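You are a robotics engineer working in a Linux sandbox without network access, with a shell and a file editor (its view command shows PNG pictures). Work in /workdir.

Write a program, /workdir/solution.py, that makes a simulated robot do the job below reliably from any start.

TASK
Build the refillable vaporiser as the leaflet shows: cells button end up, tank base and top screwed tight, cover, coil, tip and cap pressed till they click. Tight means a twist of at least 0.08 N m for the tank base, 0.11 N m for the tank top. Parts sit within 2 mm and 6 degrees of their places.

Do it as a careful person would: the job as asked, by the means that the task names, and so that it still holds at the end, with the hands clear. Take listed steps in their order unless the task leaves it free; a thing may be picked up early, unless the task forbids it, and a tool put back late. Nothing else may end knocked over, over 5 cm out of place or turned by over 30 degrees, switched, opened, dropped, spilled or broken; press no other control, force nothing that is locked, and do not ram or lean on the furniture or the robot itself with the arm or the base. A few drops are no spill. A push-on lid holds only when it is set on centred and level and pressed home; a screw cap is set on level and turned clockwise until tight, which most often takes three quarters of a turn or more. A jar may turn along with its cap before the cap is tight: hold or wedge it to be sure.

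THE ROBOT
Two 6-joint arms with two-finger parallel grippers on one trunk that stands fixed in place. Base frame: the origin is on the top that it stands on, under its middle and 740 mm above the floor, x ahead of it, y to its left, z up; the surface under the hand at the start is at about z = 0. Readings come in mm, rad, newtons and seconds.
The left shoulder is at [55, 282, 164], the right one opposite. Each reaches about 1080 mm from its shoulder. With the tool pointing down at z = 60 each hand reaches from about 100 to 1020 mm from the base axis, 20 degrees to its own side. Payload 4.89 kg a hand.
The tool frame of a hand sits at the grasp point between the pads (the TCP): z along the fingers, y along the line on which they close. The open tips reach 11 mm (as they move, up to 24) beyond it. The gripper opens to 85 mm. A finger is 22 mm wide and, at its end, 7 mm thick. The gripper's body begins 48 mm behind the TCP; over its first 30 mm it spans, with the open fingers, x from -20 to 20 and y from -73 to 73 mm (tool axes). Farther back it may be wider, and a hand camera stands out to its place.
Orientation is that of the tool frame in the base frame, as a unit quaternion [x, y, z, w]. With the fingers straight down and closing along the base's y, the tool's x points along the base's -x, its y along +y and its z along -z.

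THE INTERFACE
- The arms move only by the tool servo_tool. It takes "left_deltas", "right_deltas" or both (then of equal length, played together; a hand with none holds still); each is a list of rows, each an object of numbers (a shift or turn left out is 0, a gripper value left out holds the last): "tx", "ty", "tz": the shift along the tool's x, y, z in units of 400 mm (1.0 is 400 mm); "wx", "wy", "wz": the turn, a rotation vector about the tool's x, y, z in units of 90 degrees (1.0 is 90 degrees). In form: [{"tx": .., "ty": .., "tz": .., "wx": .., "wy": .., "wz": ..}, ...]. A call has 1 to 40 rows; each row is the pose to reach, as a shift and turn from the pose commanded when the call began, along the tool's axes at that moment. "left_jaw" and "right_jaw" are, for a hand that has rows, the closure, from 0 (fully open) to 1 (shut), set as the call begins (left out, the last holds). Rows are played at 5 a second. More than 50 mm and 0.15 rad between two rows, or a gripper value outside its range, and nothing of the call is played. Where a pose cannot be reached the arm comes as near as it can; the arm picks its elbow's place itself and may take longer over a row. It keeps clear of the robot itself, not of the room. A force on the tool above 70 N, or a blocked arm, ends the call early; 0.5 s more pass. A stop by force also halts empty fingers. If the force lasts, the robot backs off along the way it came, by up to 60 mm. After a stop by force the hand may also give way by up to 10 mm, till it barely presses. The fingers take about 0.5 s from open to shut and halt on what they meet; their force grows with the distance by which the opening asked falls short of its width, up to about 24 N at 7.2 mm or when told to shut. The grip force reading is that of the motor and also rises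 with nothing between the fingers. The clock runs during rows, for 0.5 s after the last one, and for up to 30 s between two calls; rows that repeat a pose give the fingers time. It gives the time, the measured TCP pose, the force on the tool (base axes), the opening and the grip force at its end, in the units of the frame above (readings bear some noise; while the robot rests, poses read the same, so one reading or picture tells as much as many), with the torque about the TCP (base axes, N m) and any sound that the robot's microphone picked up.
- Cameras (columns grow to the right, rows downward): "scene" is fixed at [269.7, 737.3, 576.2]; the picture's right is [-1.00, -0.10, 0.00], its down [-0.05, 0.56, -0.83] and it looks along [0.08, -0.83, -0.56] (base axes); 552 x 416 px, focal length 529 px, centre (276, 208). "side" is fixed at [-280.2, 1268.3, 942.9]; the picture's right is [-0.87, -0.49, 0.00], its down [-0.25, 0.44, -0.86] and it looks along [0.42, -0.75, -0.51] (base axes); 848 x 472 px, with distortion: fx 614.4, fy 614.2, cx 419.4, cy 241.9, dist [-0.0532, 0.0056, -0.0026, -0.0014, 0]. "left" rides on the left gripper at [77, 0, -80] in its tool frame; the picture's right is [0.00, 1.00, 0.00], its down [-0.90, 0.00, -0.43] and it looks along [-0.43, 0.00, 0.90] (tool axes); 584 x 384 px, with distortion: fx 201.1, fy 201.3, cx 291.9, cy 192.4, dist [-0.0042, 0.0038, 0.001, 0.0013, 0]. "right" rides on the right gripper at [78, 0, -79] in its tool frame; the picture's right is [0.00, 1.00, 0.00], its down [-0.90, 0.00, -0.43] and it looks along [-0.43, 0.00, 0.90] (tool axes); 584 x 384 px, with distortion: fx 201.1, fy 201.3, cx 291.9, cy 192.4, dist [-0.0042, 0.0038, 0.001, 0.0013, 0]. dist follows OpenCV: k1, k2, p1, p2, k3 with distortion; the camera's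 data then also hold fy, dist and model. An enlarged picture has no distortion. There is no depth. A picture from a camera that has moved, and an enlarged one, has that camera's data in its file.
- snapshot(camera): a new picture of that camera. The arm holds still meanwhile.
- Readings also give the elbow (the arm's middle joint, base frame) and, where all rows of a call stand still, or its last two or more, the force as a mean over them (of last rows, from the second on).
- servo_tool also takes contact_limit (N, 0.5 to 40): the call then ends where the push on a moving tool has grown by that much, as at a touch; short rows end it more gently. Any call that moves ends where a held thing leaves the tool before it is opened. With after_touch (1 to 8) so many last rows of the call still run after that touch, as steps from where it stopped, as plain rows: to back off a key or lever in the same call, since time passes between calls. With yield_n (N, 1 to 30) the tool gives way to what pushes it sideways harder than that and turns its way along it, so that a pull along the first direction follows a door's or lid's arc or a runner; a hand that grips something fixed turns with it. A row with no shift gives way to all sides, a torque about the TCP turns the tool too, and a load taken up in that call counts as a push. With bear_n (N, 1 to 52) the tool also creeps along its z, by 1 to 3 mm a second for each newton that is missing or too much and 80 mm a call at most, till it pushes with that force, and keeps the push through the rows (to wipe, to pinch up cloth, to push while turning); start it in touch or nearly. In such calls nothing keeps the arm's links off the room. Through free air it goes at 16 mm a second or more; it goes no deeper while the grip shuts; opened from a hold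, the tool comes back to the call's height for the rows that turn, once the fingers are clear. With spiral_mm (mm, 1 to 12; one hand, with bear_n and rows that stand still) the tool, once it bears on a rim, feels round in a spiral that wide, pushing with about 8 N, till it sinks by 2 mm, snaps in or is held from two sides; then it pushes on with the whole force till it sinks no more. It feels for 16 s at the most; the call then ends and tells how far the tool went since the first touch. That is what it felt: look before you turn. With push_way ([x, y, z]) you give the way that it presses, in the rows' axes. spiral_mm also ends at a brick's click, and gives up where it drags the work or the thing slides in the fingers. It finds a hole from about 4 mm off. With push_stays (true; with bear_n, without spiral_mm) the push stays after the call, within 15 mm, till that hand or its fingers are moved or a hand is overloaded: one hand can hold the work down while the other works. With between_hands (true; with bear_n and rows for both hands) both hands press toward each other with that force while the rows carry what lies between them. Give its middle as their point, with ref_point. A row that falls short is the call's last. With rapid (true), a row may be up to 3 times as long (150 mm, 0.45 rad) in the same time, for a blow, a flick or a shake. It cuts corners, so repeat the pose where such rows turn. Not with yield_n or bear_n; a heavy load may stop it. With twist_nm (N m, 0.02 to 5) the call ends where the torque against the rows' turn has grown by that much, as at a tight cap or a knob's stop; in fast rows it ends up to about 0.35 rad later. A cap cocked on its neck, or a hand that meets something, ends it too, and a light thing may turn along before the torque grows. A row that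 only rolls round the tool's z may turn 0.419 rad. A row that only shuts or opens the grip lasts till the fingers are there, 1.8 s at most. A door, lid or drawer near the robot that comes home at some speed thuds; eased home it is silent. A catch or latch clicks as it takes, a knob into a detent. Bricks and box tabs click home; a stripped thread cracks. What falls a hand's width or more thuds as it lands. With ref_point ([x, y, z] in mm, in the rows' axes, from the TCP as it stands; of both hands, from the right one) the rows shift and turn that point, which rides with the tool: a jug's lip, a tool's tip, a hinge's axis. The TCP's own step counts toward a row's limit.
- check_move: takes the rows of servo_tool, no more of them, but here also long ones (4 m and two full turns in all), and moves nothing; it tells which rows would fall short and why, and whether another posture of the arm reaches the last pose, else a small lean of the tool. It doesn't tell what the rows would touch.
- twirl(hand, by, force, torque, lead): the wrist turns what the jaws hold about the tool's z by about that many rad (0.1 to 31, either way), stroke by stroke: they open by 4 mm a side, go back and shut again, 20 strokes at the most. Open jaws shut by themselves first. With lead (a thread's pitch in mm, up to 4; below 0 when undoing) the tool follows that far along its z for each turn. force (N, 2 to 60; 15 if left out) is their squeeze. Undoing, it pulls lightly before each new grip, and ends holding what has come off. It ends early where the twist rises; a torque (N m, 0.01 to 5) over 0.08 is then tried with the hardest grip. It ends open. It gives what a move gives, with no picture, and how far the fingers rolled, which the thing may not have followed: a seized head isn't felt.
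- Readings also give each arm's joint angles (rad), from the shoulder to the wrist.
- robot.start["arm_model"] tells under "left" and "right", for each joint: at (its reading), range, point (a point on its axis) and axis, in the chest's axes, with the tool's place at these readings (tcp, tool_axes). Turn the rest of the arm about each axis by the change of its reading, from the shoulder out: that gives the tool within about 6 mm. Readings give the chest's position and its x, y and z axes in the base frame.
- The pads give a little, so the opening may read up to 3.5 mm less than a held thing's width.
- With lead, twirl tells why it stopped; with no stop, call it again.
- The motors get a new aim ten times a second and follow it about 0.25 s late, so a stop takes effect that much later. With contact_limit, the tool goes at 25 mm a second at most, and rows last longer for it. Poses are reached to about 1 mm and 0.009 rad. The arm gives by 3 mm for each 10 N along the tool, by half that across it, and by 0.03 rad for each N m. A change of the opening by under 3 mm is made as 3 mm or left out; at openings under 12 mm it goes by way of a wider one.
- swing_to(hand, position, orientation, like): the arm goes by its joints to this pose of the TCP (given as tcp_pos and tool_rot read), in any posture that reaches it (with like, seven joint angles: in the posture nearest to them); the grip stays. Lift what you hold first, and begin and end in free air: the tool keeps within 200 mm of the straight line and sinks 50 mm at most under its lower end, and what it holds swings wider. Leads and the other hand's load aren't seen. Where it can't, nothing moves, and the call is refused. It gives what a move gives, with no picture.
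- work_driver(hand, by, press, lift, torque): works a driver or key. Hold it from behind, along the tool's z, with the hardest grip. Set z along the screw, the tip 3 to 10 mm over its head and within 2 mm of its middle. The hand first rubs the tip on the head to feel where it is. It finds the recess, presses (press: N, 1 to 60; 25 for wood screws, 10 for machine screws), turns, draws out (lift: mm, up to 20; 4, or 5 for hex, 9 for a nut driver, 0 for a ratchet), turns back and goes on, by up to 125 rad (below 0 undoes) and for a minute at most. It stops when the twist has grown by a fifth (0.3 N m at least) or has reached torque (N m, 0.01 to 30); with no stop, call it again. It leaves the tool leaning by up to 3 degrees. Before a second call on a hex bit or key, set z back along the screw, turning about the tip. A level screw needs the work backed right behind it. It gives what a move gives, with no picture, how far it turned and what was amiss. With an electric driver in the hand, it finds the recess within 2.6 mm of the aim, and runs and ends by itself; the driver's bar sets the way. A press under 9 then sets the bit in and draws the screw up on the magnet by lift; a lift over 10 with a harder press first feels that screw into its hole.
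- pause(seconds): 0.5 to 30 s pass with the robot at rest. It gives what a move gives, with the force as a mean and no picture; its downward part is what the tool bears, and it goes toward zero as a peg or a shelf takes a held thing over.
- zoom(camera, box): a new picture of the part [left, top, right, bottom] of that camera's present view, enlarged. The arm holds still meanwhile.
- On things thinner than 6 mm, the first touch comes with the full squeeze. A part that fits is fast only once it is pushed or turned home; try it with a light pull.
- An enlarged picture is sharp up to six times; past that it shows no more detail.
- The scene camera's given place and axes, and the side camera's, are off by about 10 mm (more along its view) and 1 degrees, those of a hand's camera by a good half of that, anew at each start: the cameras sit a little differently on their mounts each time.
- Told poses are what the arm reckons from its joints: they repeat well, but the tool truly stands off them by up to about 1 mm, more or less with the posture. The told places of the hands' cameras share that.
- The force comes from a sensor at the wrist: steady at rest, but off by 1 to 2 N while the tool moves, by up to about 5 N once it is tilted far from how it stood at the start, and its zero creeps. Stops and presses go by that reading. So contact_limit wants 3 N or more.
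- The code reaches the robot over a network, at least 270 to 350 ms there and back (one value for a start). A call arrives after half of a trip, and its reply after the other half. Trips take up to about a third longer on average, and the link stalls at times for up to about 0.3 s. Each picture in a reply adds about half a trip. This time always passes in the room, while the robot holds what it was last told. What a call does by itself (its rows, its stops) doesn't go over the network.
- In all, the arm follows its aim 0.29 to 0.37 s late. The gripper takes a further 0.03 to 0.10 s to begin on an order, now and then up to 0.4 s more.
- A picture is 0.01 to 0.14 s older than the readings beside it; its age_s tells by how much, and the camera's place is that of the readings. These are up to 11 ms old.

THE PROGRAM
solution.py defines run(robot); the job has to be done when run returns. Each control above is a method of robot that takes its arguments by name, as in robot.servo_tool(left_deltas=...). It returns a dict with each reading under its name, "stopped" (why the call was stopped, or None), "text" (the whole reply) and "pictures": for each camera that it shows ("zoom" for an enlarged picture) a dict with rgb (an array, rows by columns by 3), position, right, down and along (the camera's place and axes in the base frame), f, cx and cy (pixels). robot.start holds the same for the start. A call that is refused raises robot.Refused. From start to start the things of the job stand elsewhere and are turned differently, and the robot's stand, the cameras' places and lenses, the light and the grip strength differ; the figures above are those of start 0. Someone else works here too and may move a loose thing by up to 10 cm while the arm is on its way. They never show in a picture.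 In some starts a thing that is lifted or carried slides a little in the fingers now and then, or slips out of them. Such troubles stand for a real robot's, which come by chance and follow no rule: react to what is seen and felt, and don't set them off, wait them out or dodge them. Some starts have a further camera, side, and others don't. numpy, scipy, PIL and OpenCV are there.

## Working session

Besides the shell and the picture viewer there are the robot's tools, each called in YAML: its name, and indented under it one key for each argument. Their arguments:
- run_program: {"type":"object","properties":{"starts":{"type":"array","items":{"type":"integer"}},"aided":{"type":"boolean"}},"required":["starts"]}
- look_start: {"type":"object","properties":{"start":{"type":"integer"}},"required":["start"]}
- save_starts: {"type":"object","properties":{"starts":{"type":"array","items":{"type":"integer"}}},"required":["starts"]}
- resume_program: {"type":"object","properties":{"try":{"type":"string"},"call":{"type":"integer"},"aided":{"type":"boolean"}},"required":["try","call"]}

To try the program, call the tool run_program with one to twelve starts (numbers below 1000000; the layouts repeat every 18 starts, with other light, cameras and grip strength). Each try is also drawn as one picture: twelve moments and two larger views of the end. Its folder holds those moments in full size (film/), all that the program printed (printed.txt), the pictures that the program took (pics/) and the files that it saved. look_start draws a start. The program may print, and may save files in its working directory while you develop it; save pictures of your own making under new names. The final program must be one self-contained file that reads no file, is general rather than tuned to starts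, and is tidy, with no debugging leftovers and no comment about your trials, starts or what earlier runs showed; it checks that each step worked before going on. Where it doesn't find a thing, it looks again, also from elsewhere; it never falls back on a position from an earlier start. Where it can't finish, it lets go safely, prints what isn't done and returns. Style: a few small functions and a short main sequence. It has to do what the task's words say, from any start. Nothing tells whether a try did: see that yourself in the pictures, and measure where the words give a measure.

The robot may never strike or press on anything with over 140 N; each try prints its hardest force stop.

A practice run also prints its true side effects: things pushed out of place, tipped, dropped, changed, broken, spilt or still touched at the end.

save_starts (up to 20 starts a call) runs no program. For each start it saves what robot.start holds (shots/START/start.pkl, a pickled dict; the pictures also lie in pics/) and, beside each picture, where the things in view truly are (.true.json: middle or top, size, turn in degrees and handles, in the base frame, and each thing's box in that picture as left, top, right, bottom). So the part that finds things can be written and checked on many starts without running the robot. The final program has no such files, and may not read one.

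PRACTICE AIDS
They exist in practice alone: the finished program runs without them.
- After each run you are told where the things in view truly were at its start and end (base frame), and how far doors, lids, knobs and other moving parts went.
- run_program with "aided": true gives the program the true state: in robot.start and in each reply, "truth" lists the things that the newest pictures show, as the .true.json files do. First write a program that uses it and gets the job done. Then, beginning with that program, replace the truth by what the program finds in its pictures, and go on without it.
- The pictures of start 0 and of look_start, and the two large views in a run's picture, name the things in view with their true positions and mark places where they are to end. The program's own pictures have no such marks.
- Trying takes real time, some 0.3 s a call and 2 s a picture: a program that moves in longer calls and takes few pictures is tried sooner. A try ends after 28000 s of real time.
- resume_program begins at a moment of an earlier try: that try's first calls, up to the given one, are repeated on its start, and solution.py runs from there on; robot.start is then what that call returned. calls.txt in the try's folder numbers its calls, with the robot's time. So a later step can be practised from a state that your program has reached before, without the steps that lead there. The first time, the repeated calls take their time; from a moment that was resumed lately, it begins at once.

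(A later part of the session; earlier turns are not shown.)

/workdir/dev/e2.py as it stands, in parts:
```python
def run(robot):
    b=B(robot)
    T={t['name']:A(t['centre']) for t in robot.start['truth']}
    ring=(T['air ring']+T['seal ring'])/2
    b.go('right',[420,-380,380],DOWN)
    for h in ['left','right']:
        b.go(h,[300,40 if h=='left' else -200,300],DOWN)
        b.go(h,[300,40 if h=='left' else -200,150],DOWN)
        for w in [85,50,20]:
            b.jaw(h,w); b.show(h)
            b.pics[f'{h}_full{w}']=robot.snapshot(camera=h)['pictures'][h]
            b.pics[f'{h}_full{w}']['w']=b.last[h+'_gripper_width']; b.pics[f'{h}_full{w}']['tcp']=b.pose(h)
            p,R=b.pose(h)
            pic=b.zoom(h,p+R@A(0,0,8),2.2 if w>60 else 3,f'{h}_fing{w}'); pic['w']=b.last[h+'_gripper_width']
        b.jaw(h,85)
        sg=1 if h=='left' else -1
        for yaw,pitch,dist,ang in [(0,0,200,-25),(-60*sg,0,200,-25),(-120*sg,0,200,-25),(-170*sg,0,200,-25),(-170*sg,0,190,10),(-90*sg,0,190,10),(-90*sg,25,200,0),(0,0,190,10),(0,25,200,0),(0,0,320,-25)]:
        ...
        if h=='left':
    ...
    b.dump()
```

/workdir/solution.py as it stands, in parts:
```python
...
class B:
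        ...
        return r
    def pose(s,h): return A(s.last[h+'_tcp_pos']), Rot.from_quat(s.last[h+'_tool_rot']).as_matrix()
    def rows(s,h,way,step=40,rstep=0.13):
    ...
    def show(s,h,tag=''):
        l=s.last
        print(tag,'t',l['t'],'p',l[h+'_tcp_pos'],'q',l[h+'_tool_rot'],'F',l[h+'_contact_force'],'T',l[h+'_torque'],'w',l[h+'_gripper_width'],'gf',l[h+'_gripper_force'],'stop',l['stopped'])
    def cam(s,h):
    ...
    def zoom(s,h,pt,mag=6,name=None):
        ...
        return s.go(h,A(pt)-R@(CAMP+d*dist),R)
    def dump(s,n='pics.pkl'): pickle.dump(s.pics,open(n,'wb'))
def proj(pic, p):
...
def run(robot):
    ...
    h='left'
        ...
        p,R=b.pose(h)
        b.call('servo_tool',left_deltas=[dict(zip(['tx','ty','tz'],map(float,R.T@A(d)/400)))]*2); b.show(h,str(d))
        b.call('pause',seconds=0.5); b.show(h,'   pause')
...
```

View /workdir/pics/a.png

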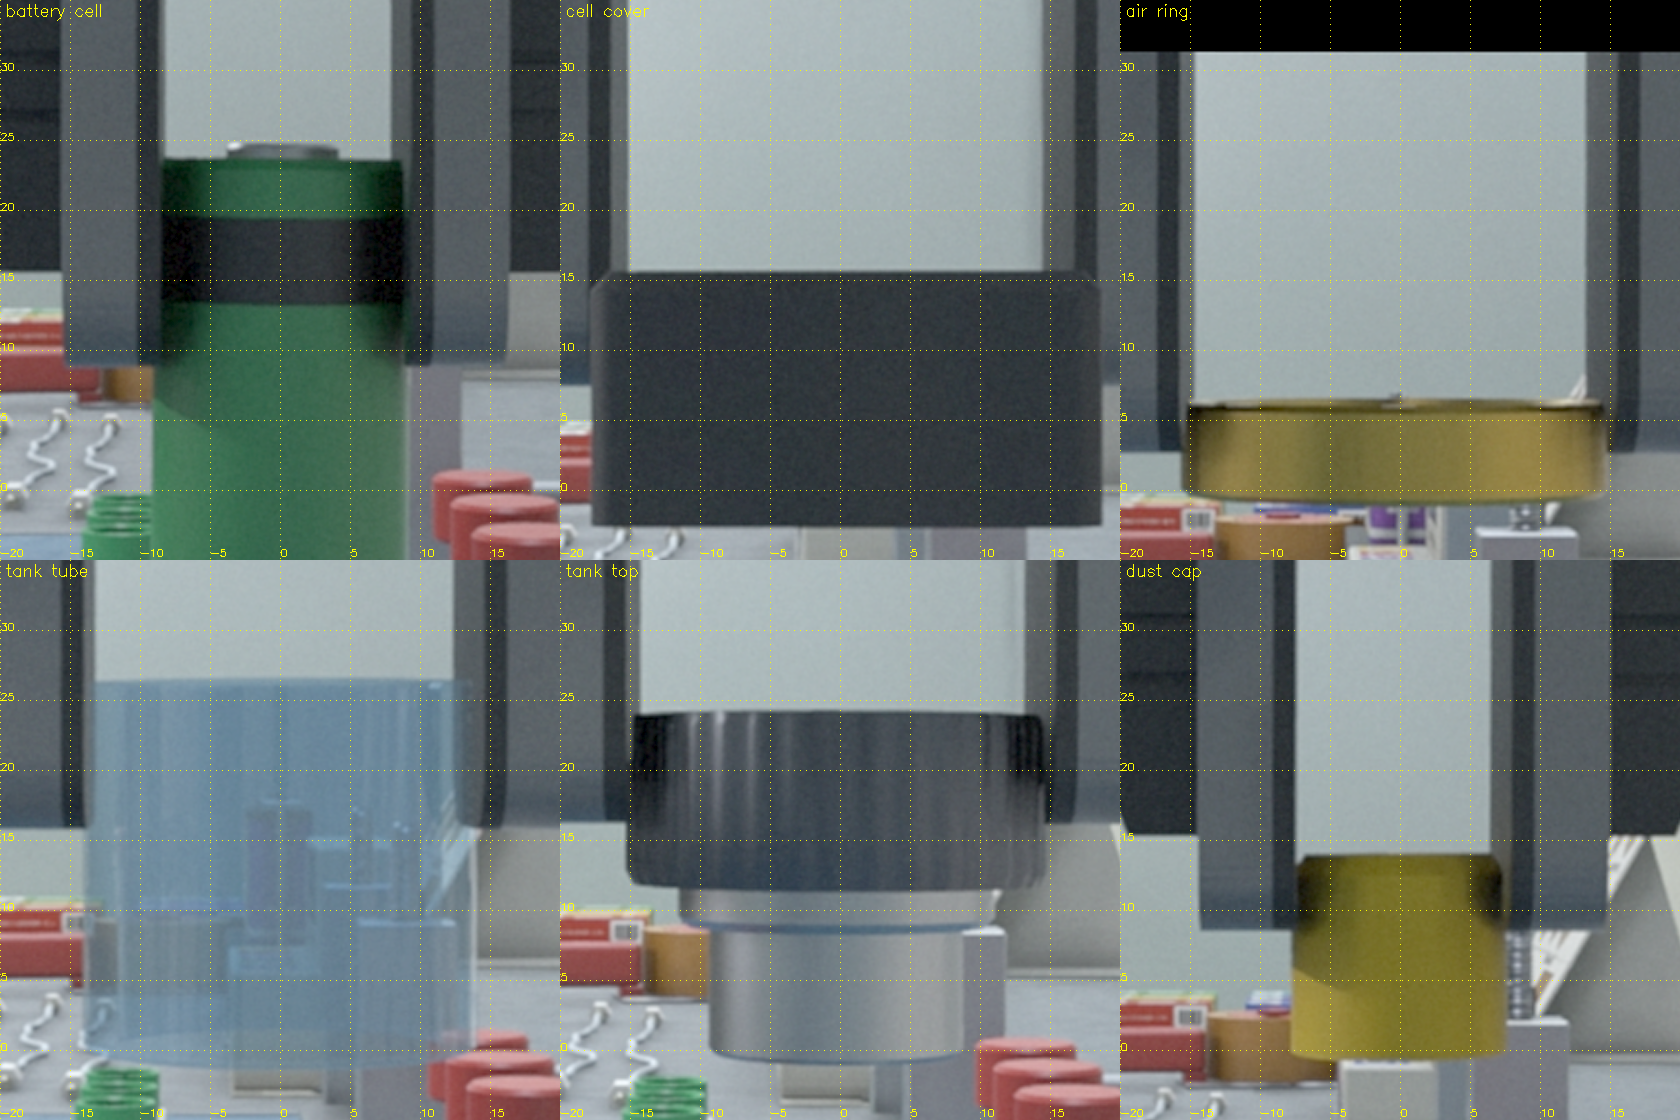

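View /workdir/pics/b.png

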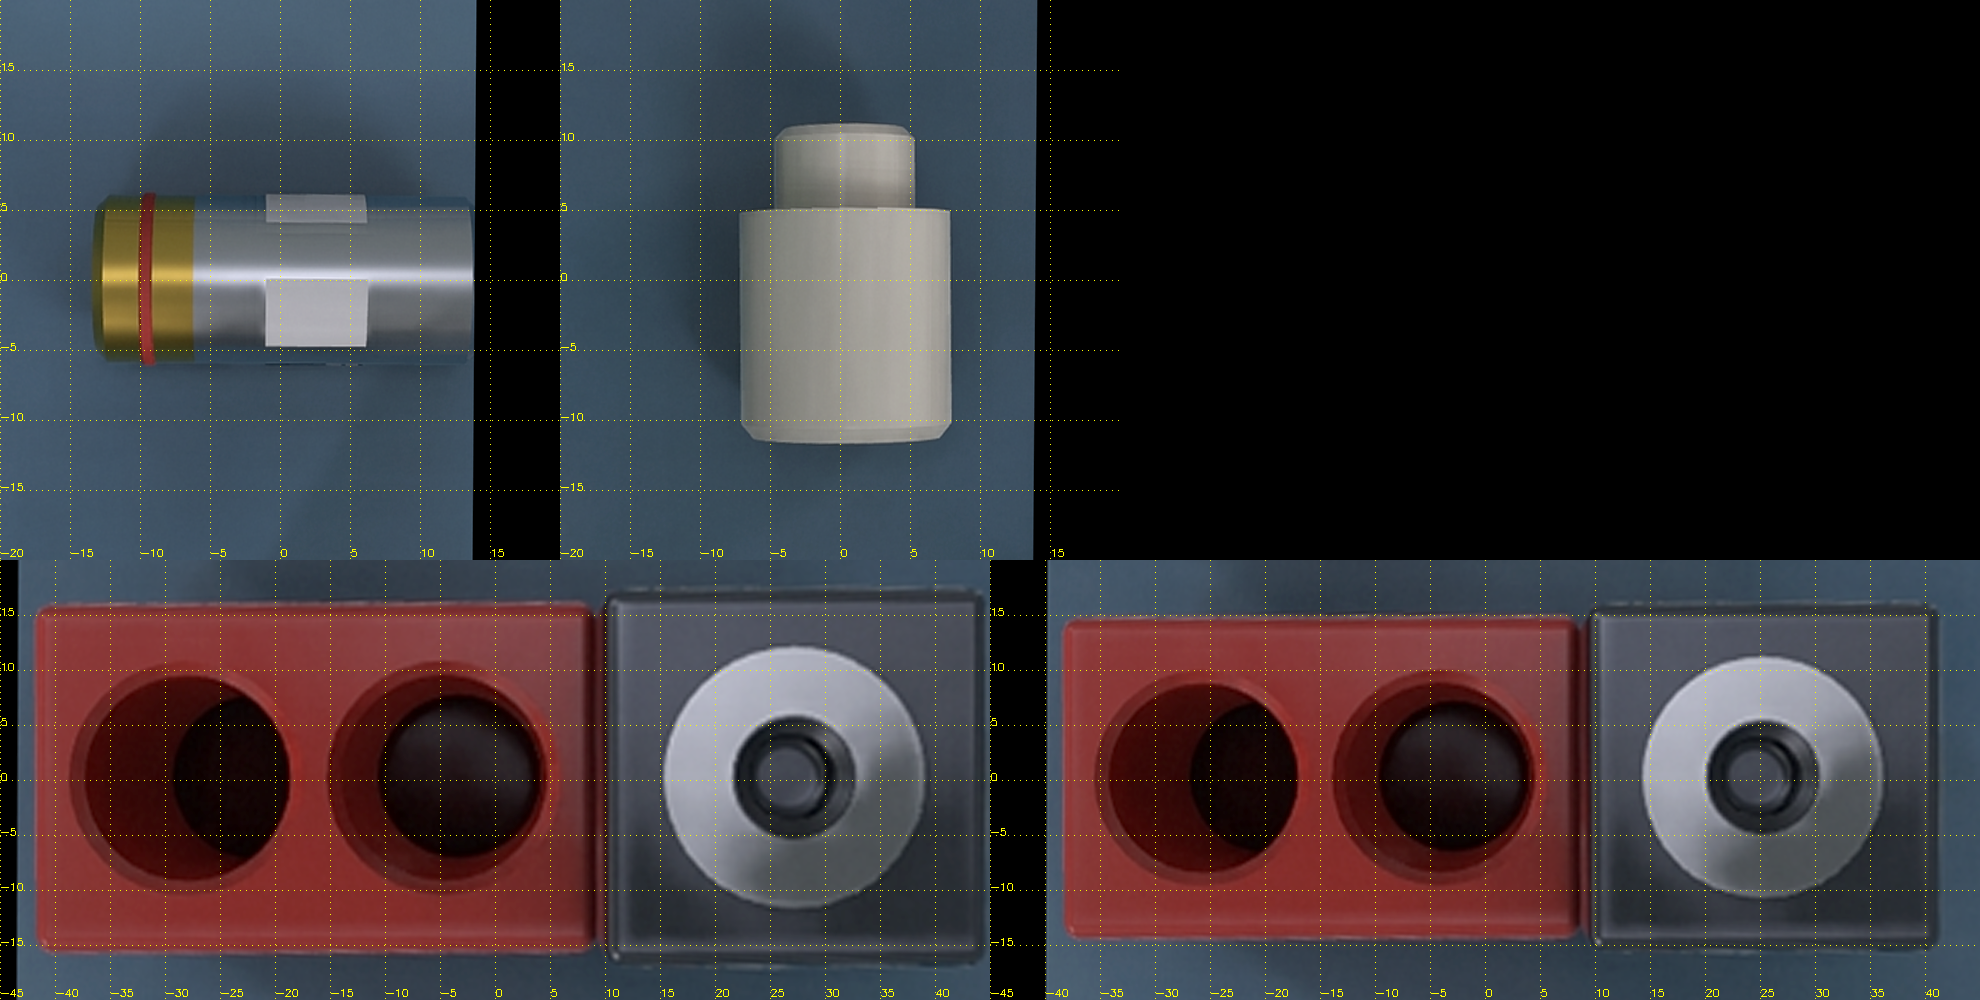

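```bash
mkdir -p /workdir/src; cd /workdir
cat > src/10_geometry.py <<'E'
"""Builds the refillable vaporiser of the leaflet. Lengths are in mm, angles in rad."""
import itertools
from dataclasses import dataclass, field

import cv2
import numpy as np
from numpy.linalg import inv, norm
from scipy import ndimage
from scipy.optimize import least_squares
from scipy.spatial import cKDTree
from scipy.spatial.transform import Rotation

X, Y, Z = np.eye(3)
DEG = np.pi / 180


class Setback(Exception):
    """A step went wrong in a way that a new look and a new try may mend."""


# ------------------------------------------------------------------ geometry

def vec(*values):
    return np.array(values, float)


def unit(v):
    return v / (norm(v, axis=-1, keepdims=True) + 1e-12)


def turn(rotation_vector):
    return cv2.Rodrigues(np.asarray(rotation_vector, float))[0]


def rotation_vector(R):
    return Rotation.from_matrix(R).as_rotvec()


def angle_between(a, b):
    return np.arccos(np.clip(unit(a) @ unit(b), -1, 1))


def pose(place=(0, 0, 0), axes=np.eye(3)):
    T = np.eye(4)
    T[:3, :3], T[:3, 3] = axes, place
    return T


def carry(T, points):
    return points @ T[:3, :3].T + T[:3, 3]


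def shifted(T, shift):
    return pose(shift) @ T


def turned(T, rotation, pivot):
    return pose(pivot, turn(rotation)) @ pose(-pivot) @ T


def heading(yaw, pitch=0.0):
    """Axes of a tool that points down and leans by pitch, its camera trailing."""
    return turn(yaw * Z) @ turn(-pitch * Y) @ np.diag([-1.0, 1.0, -1.0])


def yaw_of(direction):
    return np.arctan2(direction[1], direction[0])


def circle(count):
    return np.arange(count) * 2 * np.pi / count


def between(a, b, step, turn_step=0.13):
    """Poses on the straight way from a to b, without a."""
    shift, rotation = b[:3, 3] - a[:3, 3], rotation_vector(b[:3, :3] @ a[:3, :3].T)
    count = int(max(norm(shift) / step, norm(rotation) / turn_step)) + 1
    return [pose(a[:3, 3] + k * shift, turn(k * rotation) @ a[:3, :3]) for k in np.arange(1, count + 1) / count]


E
cat > src/20_parts.py <<'E'
# --------------------------------------------------------------------- parts

class Turned:
    """A solid of revolution. Outside and bore are lists of (radius, height), from below upward."""

    def __init__(self, outside, bore=((0, 0),), at=(0, 0, 0), opaque=True):
        self.outside, self.bore, self.at, self.opaque = vec(*outside), vec(*bore), vec(*at), opaque

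    def raised(self, shift):
        return Turned(self.outside, self.bore, self.at + shift, self.opaque)

    def contains(self, points):
        p = points - self.at
        r, z = np.hypot(p[..., 0], p[..., 1]), p[..., 2]
        outer = np.interp(z, self.outside[:, 1], self.outside[:, 0], left=0, right=0)
        return (r < outer) & (r >= np.interp(z, self.bore[:, 1], self.bore[:, 0]))

    def lines(self, eye):
        """Its circles, and its flanks as seen from the eye, as lists of points."""
        found = []
        for r, z in np.vstack([self.outside, self.bore]):
            a = np.linspace(0, 2 * np.pi, int(6 * r) + 1)
            found.append(np.c_[r * np.cos(a), r * np.sin(a), np.full(len(a), z)])
        eye = eye - self.at
        for (r0, z0), (r1, z1) in zip(self.outside, self.outside[1:]):
            if z1 - z0 > 1.5 and r0 == r1 and r0 < norm(eye[:2]):
                for a in yaw_of(eye) + np.arccos(r0 / norm(eye[:2])) * vec(1, -1):
                    found.append(np.linspace(*(vec(r0 * np.cos(a), r0 * np.sin(a), z) for z in (z0, z1)), int(z1 - z0) + 1))
        return [line + self.at for line in found]

    def skin(self):
        heights = np.union1d(self.outside[:, 1], np.arange(self.outside[0, 1], self.outside[-1, 1], 3))
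        rings = np.vstack([self.outside, np.c_[np.interp(heights, self.outside[:, 1], self.outside[:, 0]), heights]])
        return self.at + vec(*[(r * np.cos(a), r * np.sin(a), z) for r, z in rings for a in circle(24)])


class Block:
    """A box between two corners."""
    opaque = True

    def __init__(self, low, high):
        self.low, self.high = vec(*low), vec(*high)

    def raised(self, shift):
        return Block(self.low + shift, self.high + shift)

    def contains(self, points):
        return ((points > self.low) & (points < self.high)).all(-1)

    def lines(self, eye):
        corners = vec(*itertools.product(*zip(self.low, self.high)))
        return [np.linspace(a, b, int(norm(a - b) / 1.5) + 2)
                for a, b in itertools.combinations(corners, 2) if (a != b).sum() == 1]

    def skin(self):
        grid = vec(*itertools.product(*(np.linspace(a, b, int((b - a) / 3) + 2) for a, b in zip(self.low, self.high))))
        return grid[~self.contains(grid)]


def ring(inner, outer, height, chamfer):
    return Turned([(outer - chamfer, 0), (outer, chamfer), (outer, height - chamfer), (outer - chamfer, height)],
                  [(inner + chamfer, 0), (inner, chamfer), (inner, height - chamfer), (inner + chamfer, height)])


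def mark(radius, at):
    return Turned([(radius, 0)], at=at, opaque=False)


def outline(pieces, eye, screens=()):
    """The edge points of a shape that the eye can see, and their directions."""
    lines = [line for piece in pieces for line in piece.lines(eye) if len(line) > 1]
    points = np.vstack([(line[1:] + line[:-1]) / 2 for line in lines])
    ways = unit(np.vstack([np.diff(line, axis=0) for line in lines]))
    rays = points[:, None] + unit(eye - points)[:, None] * np.geomspace(0.5, 70, 28)[:, None]
    hidden = np.zeros(len(points), bool)
    for piece, into in [(piece, np.eye(4)) for piece in pieces] + list(screens):
        if piece.opaque:
            hidden |= piece.contains(carry(into, rays)).any(1)
    return points[~hidden], ways[~hidden]


@dataclass(eq=False)
class Part:
    """A part of the kit. Its frame lies at the middle of its foot, z up as it is built in."""
    name: str
    pieces: list
    colour: str
    seat: tuple = (0, 0, 0)      # where its foot ends, in the body's frame
    width: float = 0             # between the pads
    grip: float = 0              # height of the fingertips over its foot
    squeeze: float = 9           # by how much the jaws are asked to undercut the width
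    lying: float = 90 * DEG      # its tilt when it lies on its side
    place: np.ndarray = None     # its pose on the bench, once it is found
    mistaken: list = field(default_factory=list)

    def __post_init__(self):
        self.skin = np.vstack([piece.skin() for piece in self.pieces])
        self.height = self.skin[:, 2].max()
        self.middle = Z * self.height / 2
        self.round = not isinstance(self.pieces[0], Block)
        self.seat = vec(*self.seat)


BAYS, STACK = (-28.0, -4.5), 25.8


def make_kit():
    body = [Block((-42, -16, 0), (9, 16, 60)), Block((9.6, -16, 0), (42, 16, 76)),
            mark(11, (STACK, 0, 76)), mark(5.1, (STACK, 0, 76))] + [mark(10.5, (x, 0, 60)) for x in BAYS]
    cell = [Turned([(8.3, 0), (9, .7), (9, 53.5), (9, 59.5), (9, 63.2), (8.3, 64), (6.8, 64), (3.9, 64), (3.9, 65)])]
    cover = [Block((-25.4, -16, 0), (25.4, 16, 15.4))]
    base = [Turned([(3.5, 0), (3.5, 5.5), (15, 5.5), (15, 13.5), (12.7, 13.5), (12.7, 21), (11, 21), (11, 29.5), (10, 30.5)],
                   [(0, 21.5), (6.2, 21.5), (6.2, 29.4), (7.3, 30.5)])]
    coil = [Turned([(5.2, 0), (6, .8), (6, 3.3), (6, 4.3), (6, 7), (6, 26.2), (5.2, 27)], [(0, 20), (3, 20), (3, 27)])]
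    tube = [Turned([(14, 0), (14, 26)], [(12, 0), (12, 26)], opaque=False)]
    top = [Turned([(9, 0), (9, 8.5), (11.4, 8.5), (11.4, 12), (15, 12), (15, 24)],
                  [(7.2, 0), (6.2, 1), (6.2, 9), (0, 9), (0, 17), (5.2, 17), (5.2, 22.9), (6.3, 24)])]
    tip = [Turned([(4.3, 0), (5, .7), (5, 6), (7.5, 6), (7.5, 21), (6.5, 22)], [(2.8, 0), (2.8, 22)])]
    cap = [Turned([(10.5, 0), (10.5, 12.8), (9.3, 14)], [(7.8, 0), (7.8, 12), (0, 12)])]
    return [Part("body", body, "red", width=32, grip=48),
            Part("first cell", cell, "green", (BAYS[0], 0, 3), 18, 52),
            Part("second cell", cell, "green", (BAYS[1], 0, 3), 18, 52),
            Part("cover", cover, "dark", (-16.5, 0, 60), 32, 4),
            Part("tank base", base, "steel", (STACK, 0, 70.5), 30, 7, lying=103 * DEG),
            Part("air ring", [ring(13.1, 15.3, 7, .5)], "yellow", (STACK, 0, 84), 30.6, 1.2),
            Part("coil", coil, "yellow", (STACK, 0, 92), 12, 13),
            Part("seal ring", [ring(11.5, 14.3, 3.6, .6)], "orange", (STACK, 0, 91.5), 28.6, 0, squeeze=1.5),
            Part("tube", tube, "glass", (STACK, 0, 95), 28, 12),
            Part("tank top", top, "dark", (STACK, 0, 109), 30, 13),
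            Part("drip tip", tip, "white", (STACK, 0, 127), 15, 9),
            Part("dust cap", cap, "yellow", (STACK, 0, 137), 21, 3, squeeze=2.5)]


E
cat > src/30_arm.py <<'E'
# ------------------------------------------------------- the arms' geometry

SHOULDER = vec(60, -420, 164)
JOINT_LOW = vec(-2.9, -1.55, 0.25, -1.05, 0.35, -2.98)
JOINT_HIGH = vec(2.9, 1.85, 2.78, 4.65, 2.75, 2.98)
MAST = np.array([(0, 0, 15, 58), (0, 0, 55, 45)] + [(x, 0, 88, 30) for x in range(-110, 51, 20)]
                + [(-0.25 * (z - 90), 0, z, 26) for z in range(110, 1000, 25)], float)


def arm_spheres(joints, side):
    """For rows of joint angles: spheres (x, y, z, radius) that fill the arm, and the tool's poses."""
    pan, lift, elbow, wrist, bend, roll = (angle[:, None] for angle in np.atleast_2d(joints).T)
    out, inward = np.cos(pan) * X + np.sin(pan) * Y, np.cos(pan) * Y - np.sin(pan) * X
    droop = lift + elbow - wrist
    link = np.cos(droop) * out - np.sin(droop) * Z
    along = np.sin(bend) * np.cross(inward, link) + np.cos(bend) * inward
    across = -np.cos(roll) * link - np.sin(roll) * np.cross(along, link)
    upper = 425 * (np.sin(lift) * out + np.cos(lift) * Z)
    fore = 392 * (np.sin(lift + elbow) * out + np.cos(lift + elbow) * Z)
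    knee = SHOULDER + 7 * inward + upper
    hub = knee + fore + 127 * inward + 100 * link
    spheres = ([(SHOULDER + k * inward, 66) for k in (0, 70, 140)] + [(SHOULDER - 125 * Z + 0 * out, 78)]
               + [(SHOULDER + 138 * inward + k * upper, 56) for k in np.arange(1, 8) / 8]
               + [(knee + k * inward, 61) for k in (5, 70, 135)] + [(knee + k * fore, 45) for k in np.arange(1, 9) / 9]
               + [(knee + fore + k * inward, 47) for k in (-15, 35, 85, 130)] + [(hub - k * link, 47) for k in (50, 120)]
               + [(hub + k * along, 46) for k in (-15, 35, 85)])
    mirror = vec(1, -side, 1)
    tool = np.tile(np.eye(4), (len(out), 1, 1))
    tool[:, :3, 0], tool[:, :3, 2], tool[:, :3, 3] = across * mirror, along * mirror, (hub + 242 * along) * mirror
    tool[:, :3, 1] = np.cross(tool[:, :3, 2], tool[:, :3, 0])
    return np.stack([np.c_[at * mirror, np.full(len(out), r)] for at, r in spheres], 1), tool


def joints_for(tool, side, limited=True):
    """The joint angles (elbow up) for a pose of the tool, or None."""
    mirror = vec(1, -side, 1)
    across, along = tool[:3, 0] * mirror, tool[:3, 2] * mirror
    hub = tool[:3, 3] * mirror - 242 * along - SHOULDER
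    reach = np.sqrt(max(hub[0] ** 2 + hub[1] ** 2 - 134 ** 2, 0))
    pan = yaw_of(hub) - np.arctan2(134, reach)
    out, inward = vec(np.cos(pan), np.sin(pan), 0), vec(-np.sin(pan), np.cos(pan), 0)
    droop = np.arctan2(-along @ out, -along[2])
    link = np.cos(droop) * out - np.sin(droop) * Z
    far, high = reach - 100 * np.cos(droop), hub[2] + 100 * np.sin(droop)
    elbow = np.arccos(np.clip((far ** 2 + high ** 2 - 425 ** 2 - 392 ** 2) / (2 * 425 * 392), -1, 1))
    lift = np.arctan2(far, high) - np.arctan2(392 * np.sin(elbow), 425 + 392 * np.cos(elbow))
    roll = np.arctan2(-across @ np.cross(along, link), -across @ link)
    joints = vec(pan, lift, elbow, lift + elbow - droop, angle_between(along, inward), roll)
    return joints if not limited or (reach > 60 and (joints > JOINT_LOW).all() and (joints < JOINT_HIGH).all()) else None


def fingertip(opening):
    """How far the fingertips reach beyond the grasp point."""
    return np.sqrt(57.5 ** 2 - (opening / 2 - 5.7) ** 2) - 33


def pad_spheres(opening):
    return vec(*[(x, side * (opening / 2 + 3.4), fingertip(opening) - back, 3.8)
                 for x in (-7.5, -2.5, 2.5, 7.5) for side in (-1, 1) for back in (3.5, 9, 15, 24, 33)])


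def hand_spheres(opening):
    """Camera, palm and finger links, in the tool's frame."""
    y, z = opening / 2, fingertip(opening)
    half = ([(0, 25, -68, 24), (0, 54, -84, 22)] + [(x, y + 10, z - back, 6) for x in (-3, 3) for back in (19, 27, 35)]
            + [(0, y + 16 + k * (40 - y), z - 48 - k * (z + 16), 16) for k in (0, .33, .67, 1)]
            + [(x, y + 8, z - 52, 13) for x in (-8, 8)])
    return vec((83, 0, -92, 33), (50, 0, -125, 18), (0, 0, -120, 44), (0, 0, -88, 40),
               *half, *[(x, -y, z, r) for x, y, z, r in half])


def finger_blocks(opening):
    y, z = opening / 2, fingertip(opening)
    return [Block((-11.5, low, -60), (11.5, low + 12, z + .5)) for low in (y - .3, -y - 11.7)]


def spheres_at(tools, spheres):
    places = np.einsum("nij,kj->nki", tools[:, :3, :3], spheres[:, :3]) + tools[:, None, :3, 3]
    return np.dstack([places, np.broadcast_to(spheres[:, 3], places.shape[:2])])


def gap_between(a, b):
    """The least gap between two sets of spheres, for each row."""
    return (norm(a[..., :, None, :3] - b[..., None, :, :3], axis=-1) - a[..., :, None, 3] - b[..., None, :, 3]).min((-1, -2))


E
cat > src/40_vision.py <<'E'
# ------------------------------------------------------------ fitting shapes

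LENS_LEAN = 25.5 * DEG
NOMINAL_MOUNT = pose((77, 0, -80), turn(-LENS_LEAN * Y) @ turn(np.pi / 2 * Z))


def nudged(T, change, pivot=np.zeros(3)):
    """T after a shift and a turn (three numbers each, in the outer axes) about one of its own points."""
    return shifted(turned(T, change[3:6], carry(T, pivot)), change[:3])


class View:
    """A picture from a hand's camera, with the tool's pose and the fingers' opening at that time."""

    def __init__(self, picture, hand):
        self.rgb, self.focal = np.asarray(picture["rgb"]), picture["f"]
        self.centre = vec(picture["cx"], picture["cy"]) - 0.5
        self.hand, self.tool, self.opening = hand, hand.tool, hand.opening
        self.size = vec(*self.rgb.shape[1::-1])
        self.blurs = {}

    @property
    def camera(self):
        return self.tool @ self.hand.mount

    def pixels(self, in_camera):
        return self.centre + self.focal * in_camera[..., :2] / np.maximum(in_camera[..., 2:], 1)

    def project(self, points):
        return self.pixels(carry(inv(self.camera), points))

    def shows(self, pixels):
        return ((pixels > 2) & (pixels < self.size - 3)).all(-1)

    def colours(self, pixels, blur):
        if blur not in self.blurs:
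            self.blurs[blur] = cv2.GaussianBlur(np.sqrt(self.rgb + np.float32(8)) * 20, (0, 0), blur)
        return sample(self.blurs[blur], pixels)

    def trace(self, pieces, in_camera):
        """The visible edge points of a shape, their pixels and their normals in the picture."""
        screens = [(block, self.hand.mount @ in_camera) for block in finger_blocks(self.opening)]
        points, ways = outline(pieces, inv(in_camera)[:3, 3], screens)
        pixels = self.pixels(carry(in_camera, points))
        normals = unit(self.pixels(carry(in_camera, points + 0.1 * ways)) - pixels)[:, ::-1] * (1, -1)
        return points, pixels, normals

    def nearest_edges(self, pixels, normals, reach):
        """How far along each normal the nearest clear edge lies, and how clear it is (0 to 1)."""
        steps = np.arange(-reach - 1, reach + 1.1, 0.5)
        rays = pixels[:, None] + normals[:, None] * steps[:, None]
        profile = sum(self.colours(rays + k * normals[:, None, ::-1] * (1, -1), 1.0) for k in (-1.5, 0, 1.5)) / 3
        slope = norm(profile[:, 2:] - profile[:, :-2], axis=2)
        before, at, after, steps = slope[:, :-2], slope[:, 1:-1], slope[:, 2:], steps[2:-2]
        clear = ((at >= before) & (at > after)) * at ** 2 / (at ** 2 + 9)
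        best = np.arange(len(at)), np.argmax(clear * at ** 0.25 * np.exp(-(steps / reach) ** 2), 1)
        finer = 0.25 * (after - before)[best] / np.maximum((2 * at - before - after)[best], 1e-6)
        return steps[best[1]] + np.clip(finer, -.25, .25), clear[best] * self.shows(pixels)

    def support(self, pieces, T, shifts, grain):
        """How well the picture's edges follow a shape, for each of many shifts of it."""
        points, _, normals = self.trace(pieces, inv(self.camera) @ T)
        if len(points) < 10:
            return np.zeros(len(shifts))
        points, normals = (a[::len(a) // 120 + 1] for a in (points, normals))
        pixels = self.project(carry(T, points) + shifts[:, None])
        blur = max(1.0, round(0.5 * grain * self.focal / norm(T[:3, 3] - self.camera[:3, 3])))
        across, along = (norm(self.colours(pixels + way * blur, blur) - self.colours(pixels - way * blur, blur), axis=-1)
                         for way in (normals, normals[:, ::-1] * (1, -1)))
        return (np.maximum(across - along, 0) / (across + 6) * self.shows(pixels)).mean(1)


def sample(image, pixels):
    flat = np.resize(pixels.astype(np.float32).reshape(-1, 2), (pixels.size // 2048 + 1, 1024, 2))
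    values = cv2.remap(image, flat, None, cv2.INTER_LINEAR, borderMode=cv2.BORDER_REPLICATE)
    return values.reshape(-1, *image.shape[2:])[:pixels.size // 2].reshape(*pixels.shape[:-1], *image.shape[2:])


def refine(views, pieces, in_camera, leeway, start=None, reaches=(6, 4, 2.5, 2)):
    """Fits the numbers x, expected at 0 within leeway, so that the shape at in_camera(x, view) lies on the
    pictures' edges. Returns them and the share of the shape's edges that the pictures bear out."""
    x = np.zeros(len(leeway)) if start is None else start / leeway
    for reach in reaches:
        matches, borne = [], []
        for view in views:
            points, pixels, normals = view.trace(pieces, in_camera(x * leeway, view))
            if len(points) > 10:
                offsets, clear = view.nearest_edges(pixels, normals, reach)
                matches.append((view, points, pixels + normals * offsets[:, None], normals, clear))
                borne.append(clear * (abs(offsets) < 1.3))
        if not matches:
            return x * leeway, 0.0

        def misfit(x):
            rows = [x]
            for view, points, edges, normals, clear in matches:
                miss = ((view.pixels(carry(in_camera(x * leeway, view), points)) - edges) * normals).sum(1)
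                rows.append(clear * miss / np.sqrt((1 + abs(miss)) * len(miss) / 150))
            return np.concatenate(rows)
        x = least_squares(misfit, x, max_nfev=8).x
    return x * leeway, np.concatenate(borne).mean()


def search(views, pieces, guesses, reach, axes=(X, Y)):
    """The best of the guessed poses, each shifted within reach along two axes, and its support."""
    grain = max(reach / 10, 0.3)
    steps = np.arange(-reach, reach + grain / 2, grain)
    shifts = vec(*[a * axes[0] + b * axes[1] for a in steps for b in steps])
    scores = vec(*[np.mean([view.support(pieces, T, shifts, grain) for view in views], 0) for T in guesses])
    guess, shift = np.unravel_index(scores.argmax(), scores.shape)
    return shifted(guesses[guess], shifts[shift]), scores.max()


def fit(views, pieces, guess, leeway, pivot=np.zeros(3), frame=np.eye(4)):
    """The shape's pose near the guess, and how well it is borne out. The leeway is along the frame's axes."""
    def placed(x):
        return frame @ nudged(inv(frame) @ guess, x, pivot)
    x, borne = refine(views, pieces, lambda x, view: inv(view.camera) @ placed(x), vec(*leeway))
    return placed(x), borne


def calibrate(hand, views, pieces, guess):
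    """Finds how the hand's camera sits on its mount, from views of one standing thing. True if they agree."""
    leeway = vec(5, 5, 5, .012, .012, .012, 15, 15, 1, 1e-6, 1e-6, .1)

    def in_camera(x, view):
        return inv(view.tool @ nudged(NOMINAL_MOUNT, x[:6])) @ nudged(guess, x[6:])
    corners = np.vstack([piece.skin() for piece in pieces])[::40]
    seen = []
    for view in views:
        T = search([view], pieces, [guess], 22)[0]
        T = search([view], pieces, [T], 4)[0]
        seen.append(view.project(carry(fit([view], pieces, T, (9, 9, 9, .01, .01, .05))[0], corners)))

    def misfit(x):
        return np.concatenate([x] + [(view.pixels(carry(in_camera(x * leeway, view), corners)) - pixels).ravel()
                                     for view, pixels in zip(views, seen)])
    x = least_squares(misfit, np.zeros(12), loss="soft_l1").x * leeway
    x, _ = refine(views, pieces, in_camera, leeway, x)
    hand.mount = nudged(NOMINAL_MOUNT, x[:6])
    place = nudged(guess, x[6:])
    apart = [norm(fit([view], pieces, place, (2, 2, 1e-6, 1e-6, 1e-6, 1e-6))[0][:2, 3] - place[:2, 3]) for view in views]
    return place, apart


E
cat > src/50_motion.py <<'E'
# -------------------------------------------------------------------- motion

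class Bench:
    """What the arms have to keep clear of."""

    def __init__(self):
        self.right_wall, self.back_wall = -530.0, 630.0
        self.rows = np.arange(-800.0, 1000.0, 4.0)
        self.board_edge = np.full(len(self.rows), 380.0)     # for each row, where a leaning leaflet begins
        self.clutter = np.zeros((0, 3))
        self.parts = []
        self.tree = None

    def rebuild(self, without=()):
        clouds = [carry(part.place, part.skin) for part in self.parts if part.place is not None and part not in without]
        self.tree = cKDTree(np.vstack([self.clutter, vec(0, 0, 0)] + clouds))

    def gap(self, spheres):
        """For each row of spheres, the least gap to the room and to the things on the bench, up to 40 mm."""
        x, y, z, r = np.moveaxis(spheres, -1, 0)
        gap = np.minimum(y - self.right_wall, self.back_wall - x)
        edge = ndimage.minimum_filter1d(self.board_edge, 3)
        for aside in (0, -15, 15, -40, 40, -70, 70):
            ahead = np.interp(y + aside, self.rows, edge) - x
            board = np.maximum(0.89 * ahead + 0.45 * z, z - 270)
            gap = np.minimum(gap, np.hypot(np.maximum(board, 0), aside) + np.minimum(board, 0) * (aside == 0))
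        low = z - r < 220
        gap[low] = np.minimum(gap[low], self.tree.query(spheres[low][:, :3], distance_upper_bound=120)[0])
        return np.minimum((gap - r).min(-1), 40)


class Hand:
    """An arm with its gripper and camera."""

    def __init__(self, robot, name, bench):
        self.robot, self.name, self.bench, self.side = robot, name, bench, 1 if name == "left" else -1
        self.mount, self.other = NOMINAL_MOUNT, None
        self.held = self.hold = None        # the part in the fingers, and its pose in the tool's frame
        self.read(robot.start)
        self.aim = self.tool                # the pose last commanded, from which rows count

    def read(self, reply):
        self.tool = pose(reply[self.name + "_tcp_pos"], Rotation.from_quat(reply[self.name + "_tool_rot"]).as_matrix())
        self.force, self.torque = (vec(*reply[self.name + key]) for key in ("_contact_force", "_torque"))
        self.opening, self.grip_force = reply[self.name + "_gripper_width"], reply[self.name + "_gripper_force"]
        self.joints = joints_for(self.tool, self.side, limited=False)

    def rows(self, poses):
        steps = [inv(self.aim) @ T for T in poses]
        return [dict(zip(("tx", "ty", "tz", "wx", "wy", "wz"),
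                         np.r_[S[:3, 3] / 400, rotation_vector(S[:3, :3]) / (np.pi / 2)].tolist())) for S in steps]

    def servo(self, poses, opening=None, **options):
        """Plays the poses, one a row. Returns the last reply."""
        if opening is not None:
            options[self.name + "_jaw"] = float(np.clip(1 - opening / 85, 0, 1))
        for first in range(0, len(poses), 40):
            batch = poses[first:first + 40]
            reply = self.robot.servo_tool(**{self.name + "_deltas": self.rows(batch)}, **options)
            self.read(reply)
            if reply["stopped"] or "bear_n" in options:
                self.aim = self.tool
                break
            off = norm(self.tool[:3, 3] - batch[-1][:3, 3])
            self.aim = between(batch[-1], self.tool, off / 3.5 + 1e-9)[0] if off < 2.5 else self.tool
        return reply

    def line(self, goal, step=30, **options):
        return self.servo(between(self.aim, goal, step) + [goal], **options)

    def jaws(self, opening):
        return self.servo([self.aim] * 2, opening)

    def pause(self, seconds=0.5):
        self.read(self.robot.pause(seconds=seconds))

    def picture(self, points=None, box=None):
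        """An enlarged picture that holds the points, or the given part of the camera's view."""
        if box is None:
            seen = carry(inv(self.tool @ self.mount), points)
            pixels = vec(292, 192) + 201 * seen[:, :2] / np.maximum(seen[:, 2:], 1)
            size = vec(584, 384) * np.clip((np.ptp(pixels, axis=0) / (584, 384)).max(), 1 / 6, 1)
            corner = np.clip((pixels.min(0) + pixels.max(0) - size) / 2, 0, vec(584, 384) - size)
            box = np.r_[corner, corner + size]
        return View(self.robot.zoom(camera=self.name, box=[float(edge) for edge in box])["pictures"]["zoom"], self)

    def spheres(self, joints=None):
        arm, tools = arm_spheres(self.joints if joints is None else joints, self.side)
        hand = np.vstack([hand_spheres(self.opening), pad_spheres(self.opening)[::5]])
        return np.hstack([arm, spheres_at(tools, hand)])[0]

    def gaps(self, joints, opening, load=None, touching=False, other=None):
        """For rows of joint angles, the least gap to anything. Pads and load may be touching the bench top."""
        arm, tools = arm_spheres(joints, self.side)
        hand, tips = spheres_at(tools, hand_spheres(opening)), pad_spheres(opening)
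        if load is not None:
            tips = np.vstack([tips, np.c_[load, np.full(len(load), 2.0)]])
        tips = spheres_at(tools, tips)
        moving = np.hstack([arm[:, 4:] + (0, 0, 0, 4), hand])
        everything = np.hstack([moving, tips])
        lowest = moving if touching else everything
        fixed = np.vstack([MAST, self.other.spheres()[[0, 3]] if other is None else other]) + (0, 0, 0, 6)
        return np.min([self.bench.gap(everything), (lowest[..., 2] - lowest[..., 3]).min(1) + 5,
                       gap_between(np.hstack([arm[:, 1:3], moving, tips[:, ::7]]), fixed),
                       gap_between(np.hstack([arm[:, 22:], hand]), arm[:, :10]) - 5,
                       gap_between(hand[:, :1], arm[:, 14:25])], 0)

    def load(self):
        return None if self.held is None else carry(self.hold, self.held.skin[::len(self.held.skin) // 40 + 1])

    def route(self, goal, opening):
        """Joint angles that lead to the goal through free air, or None."""
        other, load = self.other.spheres(), self.load()
        margin = min(14, *(self.gaps(vec(self.joints, goal), opening, load, other=other) - 1.5))

        def leg(a, b):
            return np.linspace(a, b, int(abs(b - a).max() / 0.025) + 2)[1:]

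        def free(*stops):
            way = np.vstack([leg(a, b) for a, b in zip(stops, stops[1:])])
            return all(self.gaps(way[k::4], opening, load, other=other).min() > margin for k in (3, 1, 0, 2) if len(way) > k)

        def lifted(joints, height):
            tool = arm_spheres(joints, self.side)[1][0]
            higher = joints_for(shifted(tool, max(height - tool[2, 3], 0) * Z), self.side)
            return joints if higher is None else higher
        ways = [[]] + [[lifted(self.joints, z), lifted(goal, z)] for z in (90, 130, 170, 220, 280, 350)]
        chance = np.random.default_rng(0)
        detours = ([lifted(self.joints, z), np.clip((self.joints + goal) / 2 + chance.normal(0, .4, 6), JOINT_LOW, JOINT_HIGH),
                    lifted(goal, z)] for z in chance.uniform(100, 350, 300))
        for way in itertools.chain(ways, detours):
            stops = [self.joints, *way, goal]
            if free(*stops):
                return np.vstack([leg(a, b) for a, b in zip(stops, stops[1:])])
        return None

    def travel(self, goal, opening=None):
        """Goes through free air to a pose, setting the jaws on the way."""
        self.bench.rebuild()
        joints = joints_for(goal, self.side)
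        way = None if joints is None else self.route(joints, max(self.opening, opening or 0))
        if way is None:
            raise Setback(f"the {self.name} arm finds no free way")
        dense, poses = arm_spheres(way, self.side)[1], [self.aim]
        for k, (T, after) in enumerate(zip(dense, dense[1:])):
            step = inv(poses[-1]) @ after
            longest = 25 if k < 4 or k > len(dense) - 6 else 45
            if norm(step[:3, 3]) > longest or norm(rotation_vector(step[:3, :3])) > 0.135:
                poses += between(poses[-1], T, 48, 0.145)
        reply = self.servo(poses[1:] + between(poses[-1], goal, 48, 0.145) + [goal], opening)
        if reply["stopped"] or norm(self.tool[:3, 3] - goal[:3, 3]) > 6:
            raise Setback(f"the {self.name} arm fell short: {reply['stopped']}")

    def viewpoint(self, point, axes, distance, slant=0.0):
        """The tool's pose for a look at a point, along a line that slants from the tool's z toward the fingers."""
        return pose(point - axes @ (self.mount[:3, 3] + distance * turn(-slant * Y) @ Z), axes)


E
cat > dev/dbg.py <<'E'
import pickle, time, re
np.set_printoptions(precision=2, suppress=True, linewidth=200)
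PICS = {}
def keep(name, view, items=()):
    im = view.rgb[:, :, ::-1].copy()
    for pieces, T in items:
        for q in view.trace(pieces, inv(view.camera) @ T)[1]:
            x, y = np.round(q).astype(int)
            if 0 <= x < im.shape[1] and 0 <= y < im.shape[0]: im[y, x] = (255, 0, 255)
    cv2.imwrite(f'k{len(PICS):03d}_{name}.jpg'.replace(' ', '_'), im, [1, 92])
    PICS[f'{len(PICS)}_{name}'] = dict(rgb=view.rgb, f=view.focal, cx=view.centre[0] + .5, cy=view.centre[1] + .5, tool=view.tool, mount=view.hand.mount, opening=view.opening, hand=view.hand.name, items=[T for _, T in items])
def dump(): pickle.dump(PICS, open('pics.pkl', 'wb'))
def extra(reply):
    keys = r'^(t|left_|right_|chest)'
    return ' | '.join(l for l in reply['text'].split('\n') if not re.match(r'^(t:|left_|right_|chest)', l))
class Logged:
    def __init__(s, robot): s.r = robot; s.start = robot.start; s.Refused = robot.Refused; s.n = 0; s.truth = robot.start.get('truth'); s.loud = True
    def __getattr__(s, name):
        def call(**k):
            r = getattr(s.r, name)(**k); s.n += 1
            if r.get('truth'): s.truth = r['truth']
            if name in ('zoom', 'snapshot'): return r
            if name == 'check_move': print('   check', r['text']); return r
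            h = k.get('hand') or ('left' if 'left_deltas' in k else 'right' if 'right_deltas' in k else s.h); s.h = h
            opts = {a: (round(b, 3) if isinstance(b, float) else b) for a, b in k.items() if not a.endswith('deltas')}
            e = extra(r)
            if s.loud or e or set(opts) - {h + '_jaw'}:
                print(f"   #{s.n} t{r['t']} {h[0]} {name[:5]}{len(k.get(h + '_deltas', []))}", opts or '', 'p', r[h + '_tcp_pos'], 'F', r[h + '_contact_force'], 'T', r[h + '_torque'], 'w', r[h + '_gripper_width'], r[h + '_gripper_force'], e[:330])
            return r
        return call
E
cat > dev/tail_a.py <<'E'
TRUTH_NAME = {'body': 'vaporiser body', 'first cell': 'battery cell', 'second cell': 'battery cell', 'cover': 'cell cover', 'coil': 'heating coil', 'tube': 'tank tube'}
def seed(robot):
    bench = Bench(); kit = {p.name: p for p in make_kit()}; bench.parts = list(kit.values())
    T = robot.truth
    for p in kit.values():
        ts = [t for t in T if t['name'] == TRUTH_NAME.get(p.name, p.name)]
        t = ts[-1 if p.name == 'second cell' else 0]
        R = turn(t['yaw'] * DEG * Z) @ turn(t['tilt'] * DEG * Y)
        p.place = pose(vec(*t['centre']) - R @ p.middle, R)
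    ax, ay = 334, -79
    boxes = [((ax - 20, ay - 85, 0), (ax + 20, ay + 35, 3)), ((ax + 40, ay - 110, 0), (ax + 80, ay + 60, 14)), ((ax + 30, ay + 255, 0), (ax + 68, ay + 360, 24)), ((ax + 30, ay + 450, 0), (ax + 70, ay + 600, 122))]
    bench.clutter = np.vstack([Block(*b).skin() for b in boxes])
    bench.right_wall, bench.back_wall = ay - 455, ax + 400
    bench.board_edge[:] = 2000; bench.board_edge[(bench.rows > -175) & (bench.rows < 900)] = 512
    L, R = Hand(robot, 'left', bench), Hand(robot, 'right', bench); L.other, R.other = R, L
    return bench, kit, L, R
def box_of(pieces, T, margin):
    P = carry(T, np.vstack([p.skin() for p in pieces]))
    return np.vstack([P[::7] + d for d in margin * np.vstack([np.eye(3), -np.eye(3)])])
def park(h): h.travel(arm_spheres(vec(0, -.25, 1.45, 1.2, 1.57, 0), h.side)[1][0])
def cal(h, kit, yaws):
    s, a = kit['seal ring'], kit['air ring']
    pieces = a.pieces + [s.pieces[0].raised(vec(0, -52, 0))]; g = pose(a.place[:3, 3]); g[2, 3] = 14
    views = []
    for yaw, pitch, dist, sl in [(0, 0, 200, 0), (0, 20, 200, 25), (1, 0, 200, 0), (1, 0, 190, 35), (2, 0, 190, 35), (2, 0, 200, 0)]:
        h.travel(h.viewpoint(g[:3, 3] - 26 * Y, heading(yaws[yaw] * DEG, pitch * DEG), dist, sl * DEG))
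        views.append(h.picture(box_of(pieces, g, 14)))
    place, apart = calibrate(h, views, pieces, g)
    print('cal', h.name, (inv(NOMINAL_MOUNT) @ h.mount)[:3, 3], place[:3, 3], vec(*apart))
    print('MOUNT', h.name, h.mount.tolist())
STAND = (3, 3, .7, 1e-6, 1e-6, .1)
def measure(h, name, pieces, T, yaw, top, dist=150, slants=(0, 28)):
    views = []
    for sl in slants:
        h.travel(h.viewpoint(top, heading(yaw), dist, sl * DEG))
        views.append(h.picture(box_of(pieces, T, 6)))
    T1, s1 = search(views, pieces, [T], 4)
    T2, s2 = fit(views, pieces, T1, STAND, carry(inv(T), top))
    print('measure', name, T[:3, 3], '->', T2[:3, 3], 'yaw', round(yaw_of(T2[:3, 0]) / DEG, 1), round(s1, 2), round(s2, 2))
    for v in views: keep(name, v, [(pieces, T2)])
    return T2
def settle(h, goal):
    for i in range(4):
        err = goal[:3, 3] - h.tool[:3, 3]
        if norm(err[:2]) < .35: break
        h.servo([shifted(h.aim, err * (.7 if i else 1))] * 2)
    print('   settle', i, goal[:3, 3] - h.tool[:3, 3], rotation_vector(goal[:3, :3] @ h.tool[:3, :3].T) * 1000)
def pick(h, p, yaw):
    p.place = measure(h, p.name, p.pieces, p.place, yaw, carry(p.place, Z * p.height))
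    if not p.round: yaw += (yaw_of(p.place[:3, 0]) - yaw + np.pi / 2) % np.pi - np.pi / 2
    g = pose(carry(p.place, Z * (p.grip + fingertip(p.width))), heading(yaw))
    h.travel(shifted(g, Z * (p.height - p.grip + 30)), p.width + 12)
    h.line(g, 15); settle(h, g)
    h.jaws(p.width - p.squeeze)
    h.held, h.hold, p.place = p, inv(h.tool) @ p.place, None
    h.hold[1, 3] = 0
    h.line(shifted(g, Z * 45), 12)
def inhand(h):
    p = h.held; T = h.tool @ h.hold
    v = h.picture(box_of(p.pieces, T, 4))
    T2, s = fit([v], p.pieces, T, (1, 1, 1, .01, .05, .02), p.middle, h.tool)
    print('inhand', p.name, h.hold[:3, 3], '->', (inv(h.tool) @ T2)[:3, 3], (inv(h.tool) @ T2)[:3, 2] / DEG, round(s, 2))
    keep('hand ' + p.name, v, [(p.pieces, T2)])
def stack(kit, done): return kit['body'].pieces + [q.raised(kit[n].seat) for n in done for q in kit[n].pieces]
def over(h, kit, done, yaw, lift):
    b, p = kit['body'], h.held
    b.place = measure(h, 'stack', stack(kit, done), b.place, yaw, carry(b.place, p.seat * (1, 1, 0) + Z * max([76] + [kit[n].seat[2] + kit[n].height for n in done])), 175)
    for n in done: kit[n].place = b.place @ pose(kit[n].seat)
    yaw += (yaw_of(b.place[:3, 0]) - yaw + np.pi / 2) % np.pi - np.pi / 2
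    R = heading(yaw); g = pose(carry(b.place, p.seat) - R @ h.hold[:3, 3], R)
    h.travel(shifted(g, Z * (lift + 25))); inhand(h)
    h.line(shifted(g, Z * lift), 15); settle(h, shifted(g, Z * lift))
    return g
def report(h, g, tag): print('  >>', tag, 'off', h.tool[:3, 3] - g[:3, 3], 'F', h.force)
def letgo(h, extra_=10):
    p = h.held; h.jaws(p.width + extra_); p.place = h.tool @ h.hold; h.held = None
    h.line(shifted(h.tool, Z * 45), 15)
def tr(robot, h, pt, *names):
    v = h.picture(pt + vec((30, 30, 30), (-30, -30, -30))); keep('after', v)
    print('  truth', [(t['name'], t['centre'], t['yaw'], t['tilt'], t['foot_top_z']) for t in robot.truth if t['name'] in names])
def run(robot):
    robot = Logged(robot)
    try: go(robot)
    finally: dump()
E
cat > dev/x1.py <<'E'
def go(robot):
    bench, kit, L, R = seed(robot); h = L
    park(R); cal(L, kit, [0, -80, -160])
    done = []; yaw = -58 * DEG
    for n in ['first cell', 'second cell']:
        pick(h, kit[n], -60 * DEG)
        g = over(h, kit, done, yaw, 60)
        h.line(shifted(g, -2 * Z), 10, contact_limit=4); report(h, g, 'down')
        letgo(h, 8); done.append(n); tr(robot, h, carry(kit['body'].place, kit[n].seat + 60 * Z), 'battery cell', 'vaporiser body')
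    pick(h, kit['cover'], -86 * DEG)
    g = over(h, kit, done, yaw, 19)
    h.line(shifted(g, -2 * Z), 10, contact_limit=4); report(h, g, 'down')
    for f in (10, 20, 30):
        r = h.servo([h.aim] * 10, bear_n=f); report(h, g, f)
        if 'click' in r['text']: break
    h.line(shifted(h.tool, Z * .5)); report(h, g, 'relax')
    letgo(h, 8); done.append('cover'); tr(robot, h, carry(kit['body'].place, 76 * Z), 'cell cover', 'vaporiser body')
    p = kit['tank base']
    for pitch, sl in [(35, 35), (20, 25)]:
        h.travel(h.viewpoint(carry(p.place, p.middle), heading(-80 * DEG, pitch * DEG), 190, sl * DEG)); keep('base side', h.picture(box_of(p.pieces, p.place, 3)), [(p.pieces, p.place)])
    pick(h, p, -60 * DEG)
    g = over(h, kit, done, yaw, 9)
    h.line(shifted(g, -2 * Z), 5, contact_limit=4); report(h, g, 'down')
    print('roll', h.joints)
E
cat src/*.py dev/dbg.py dev/tail_a.py dev/x1.py > solution.py; python3 -c "import solution"
```

```text
(no output)
```

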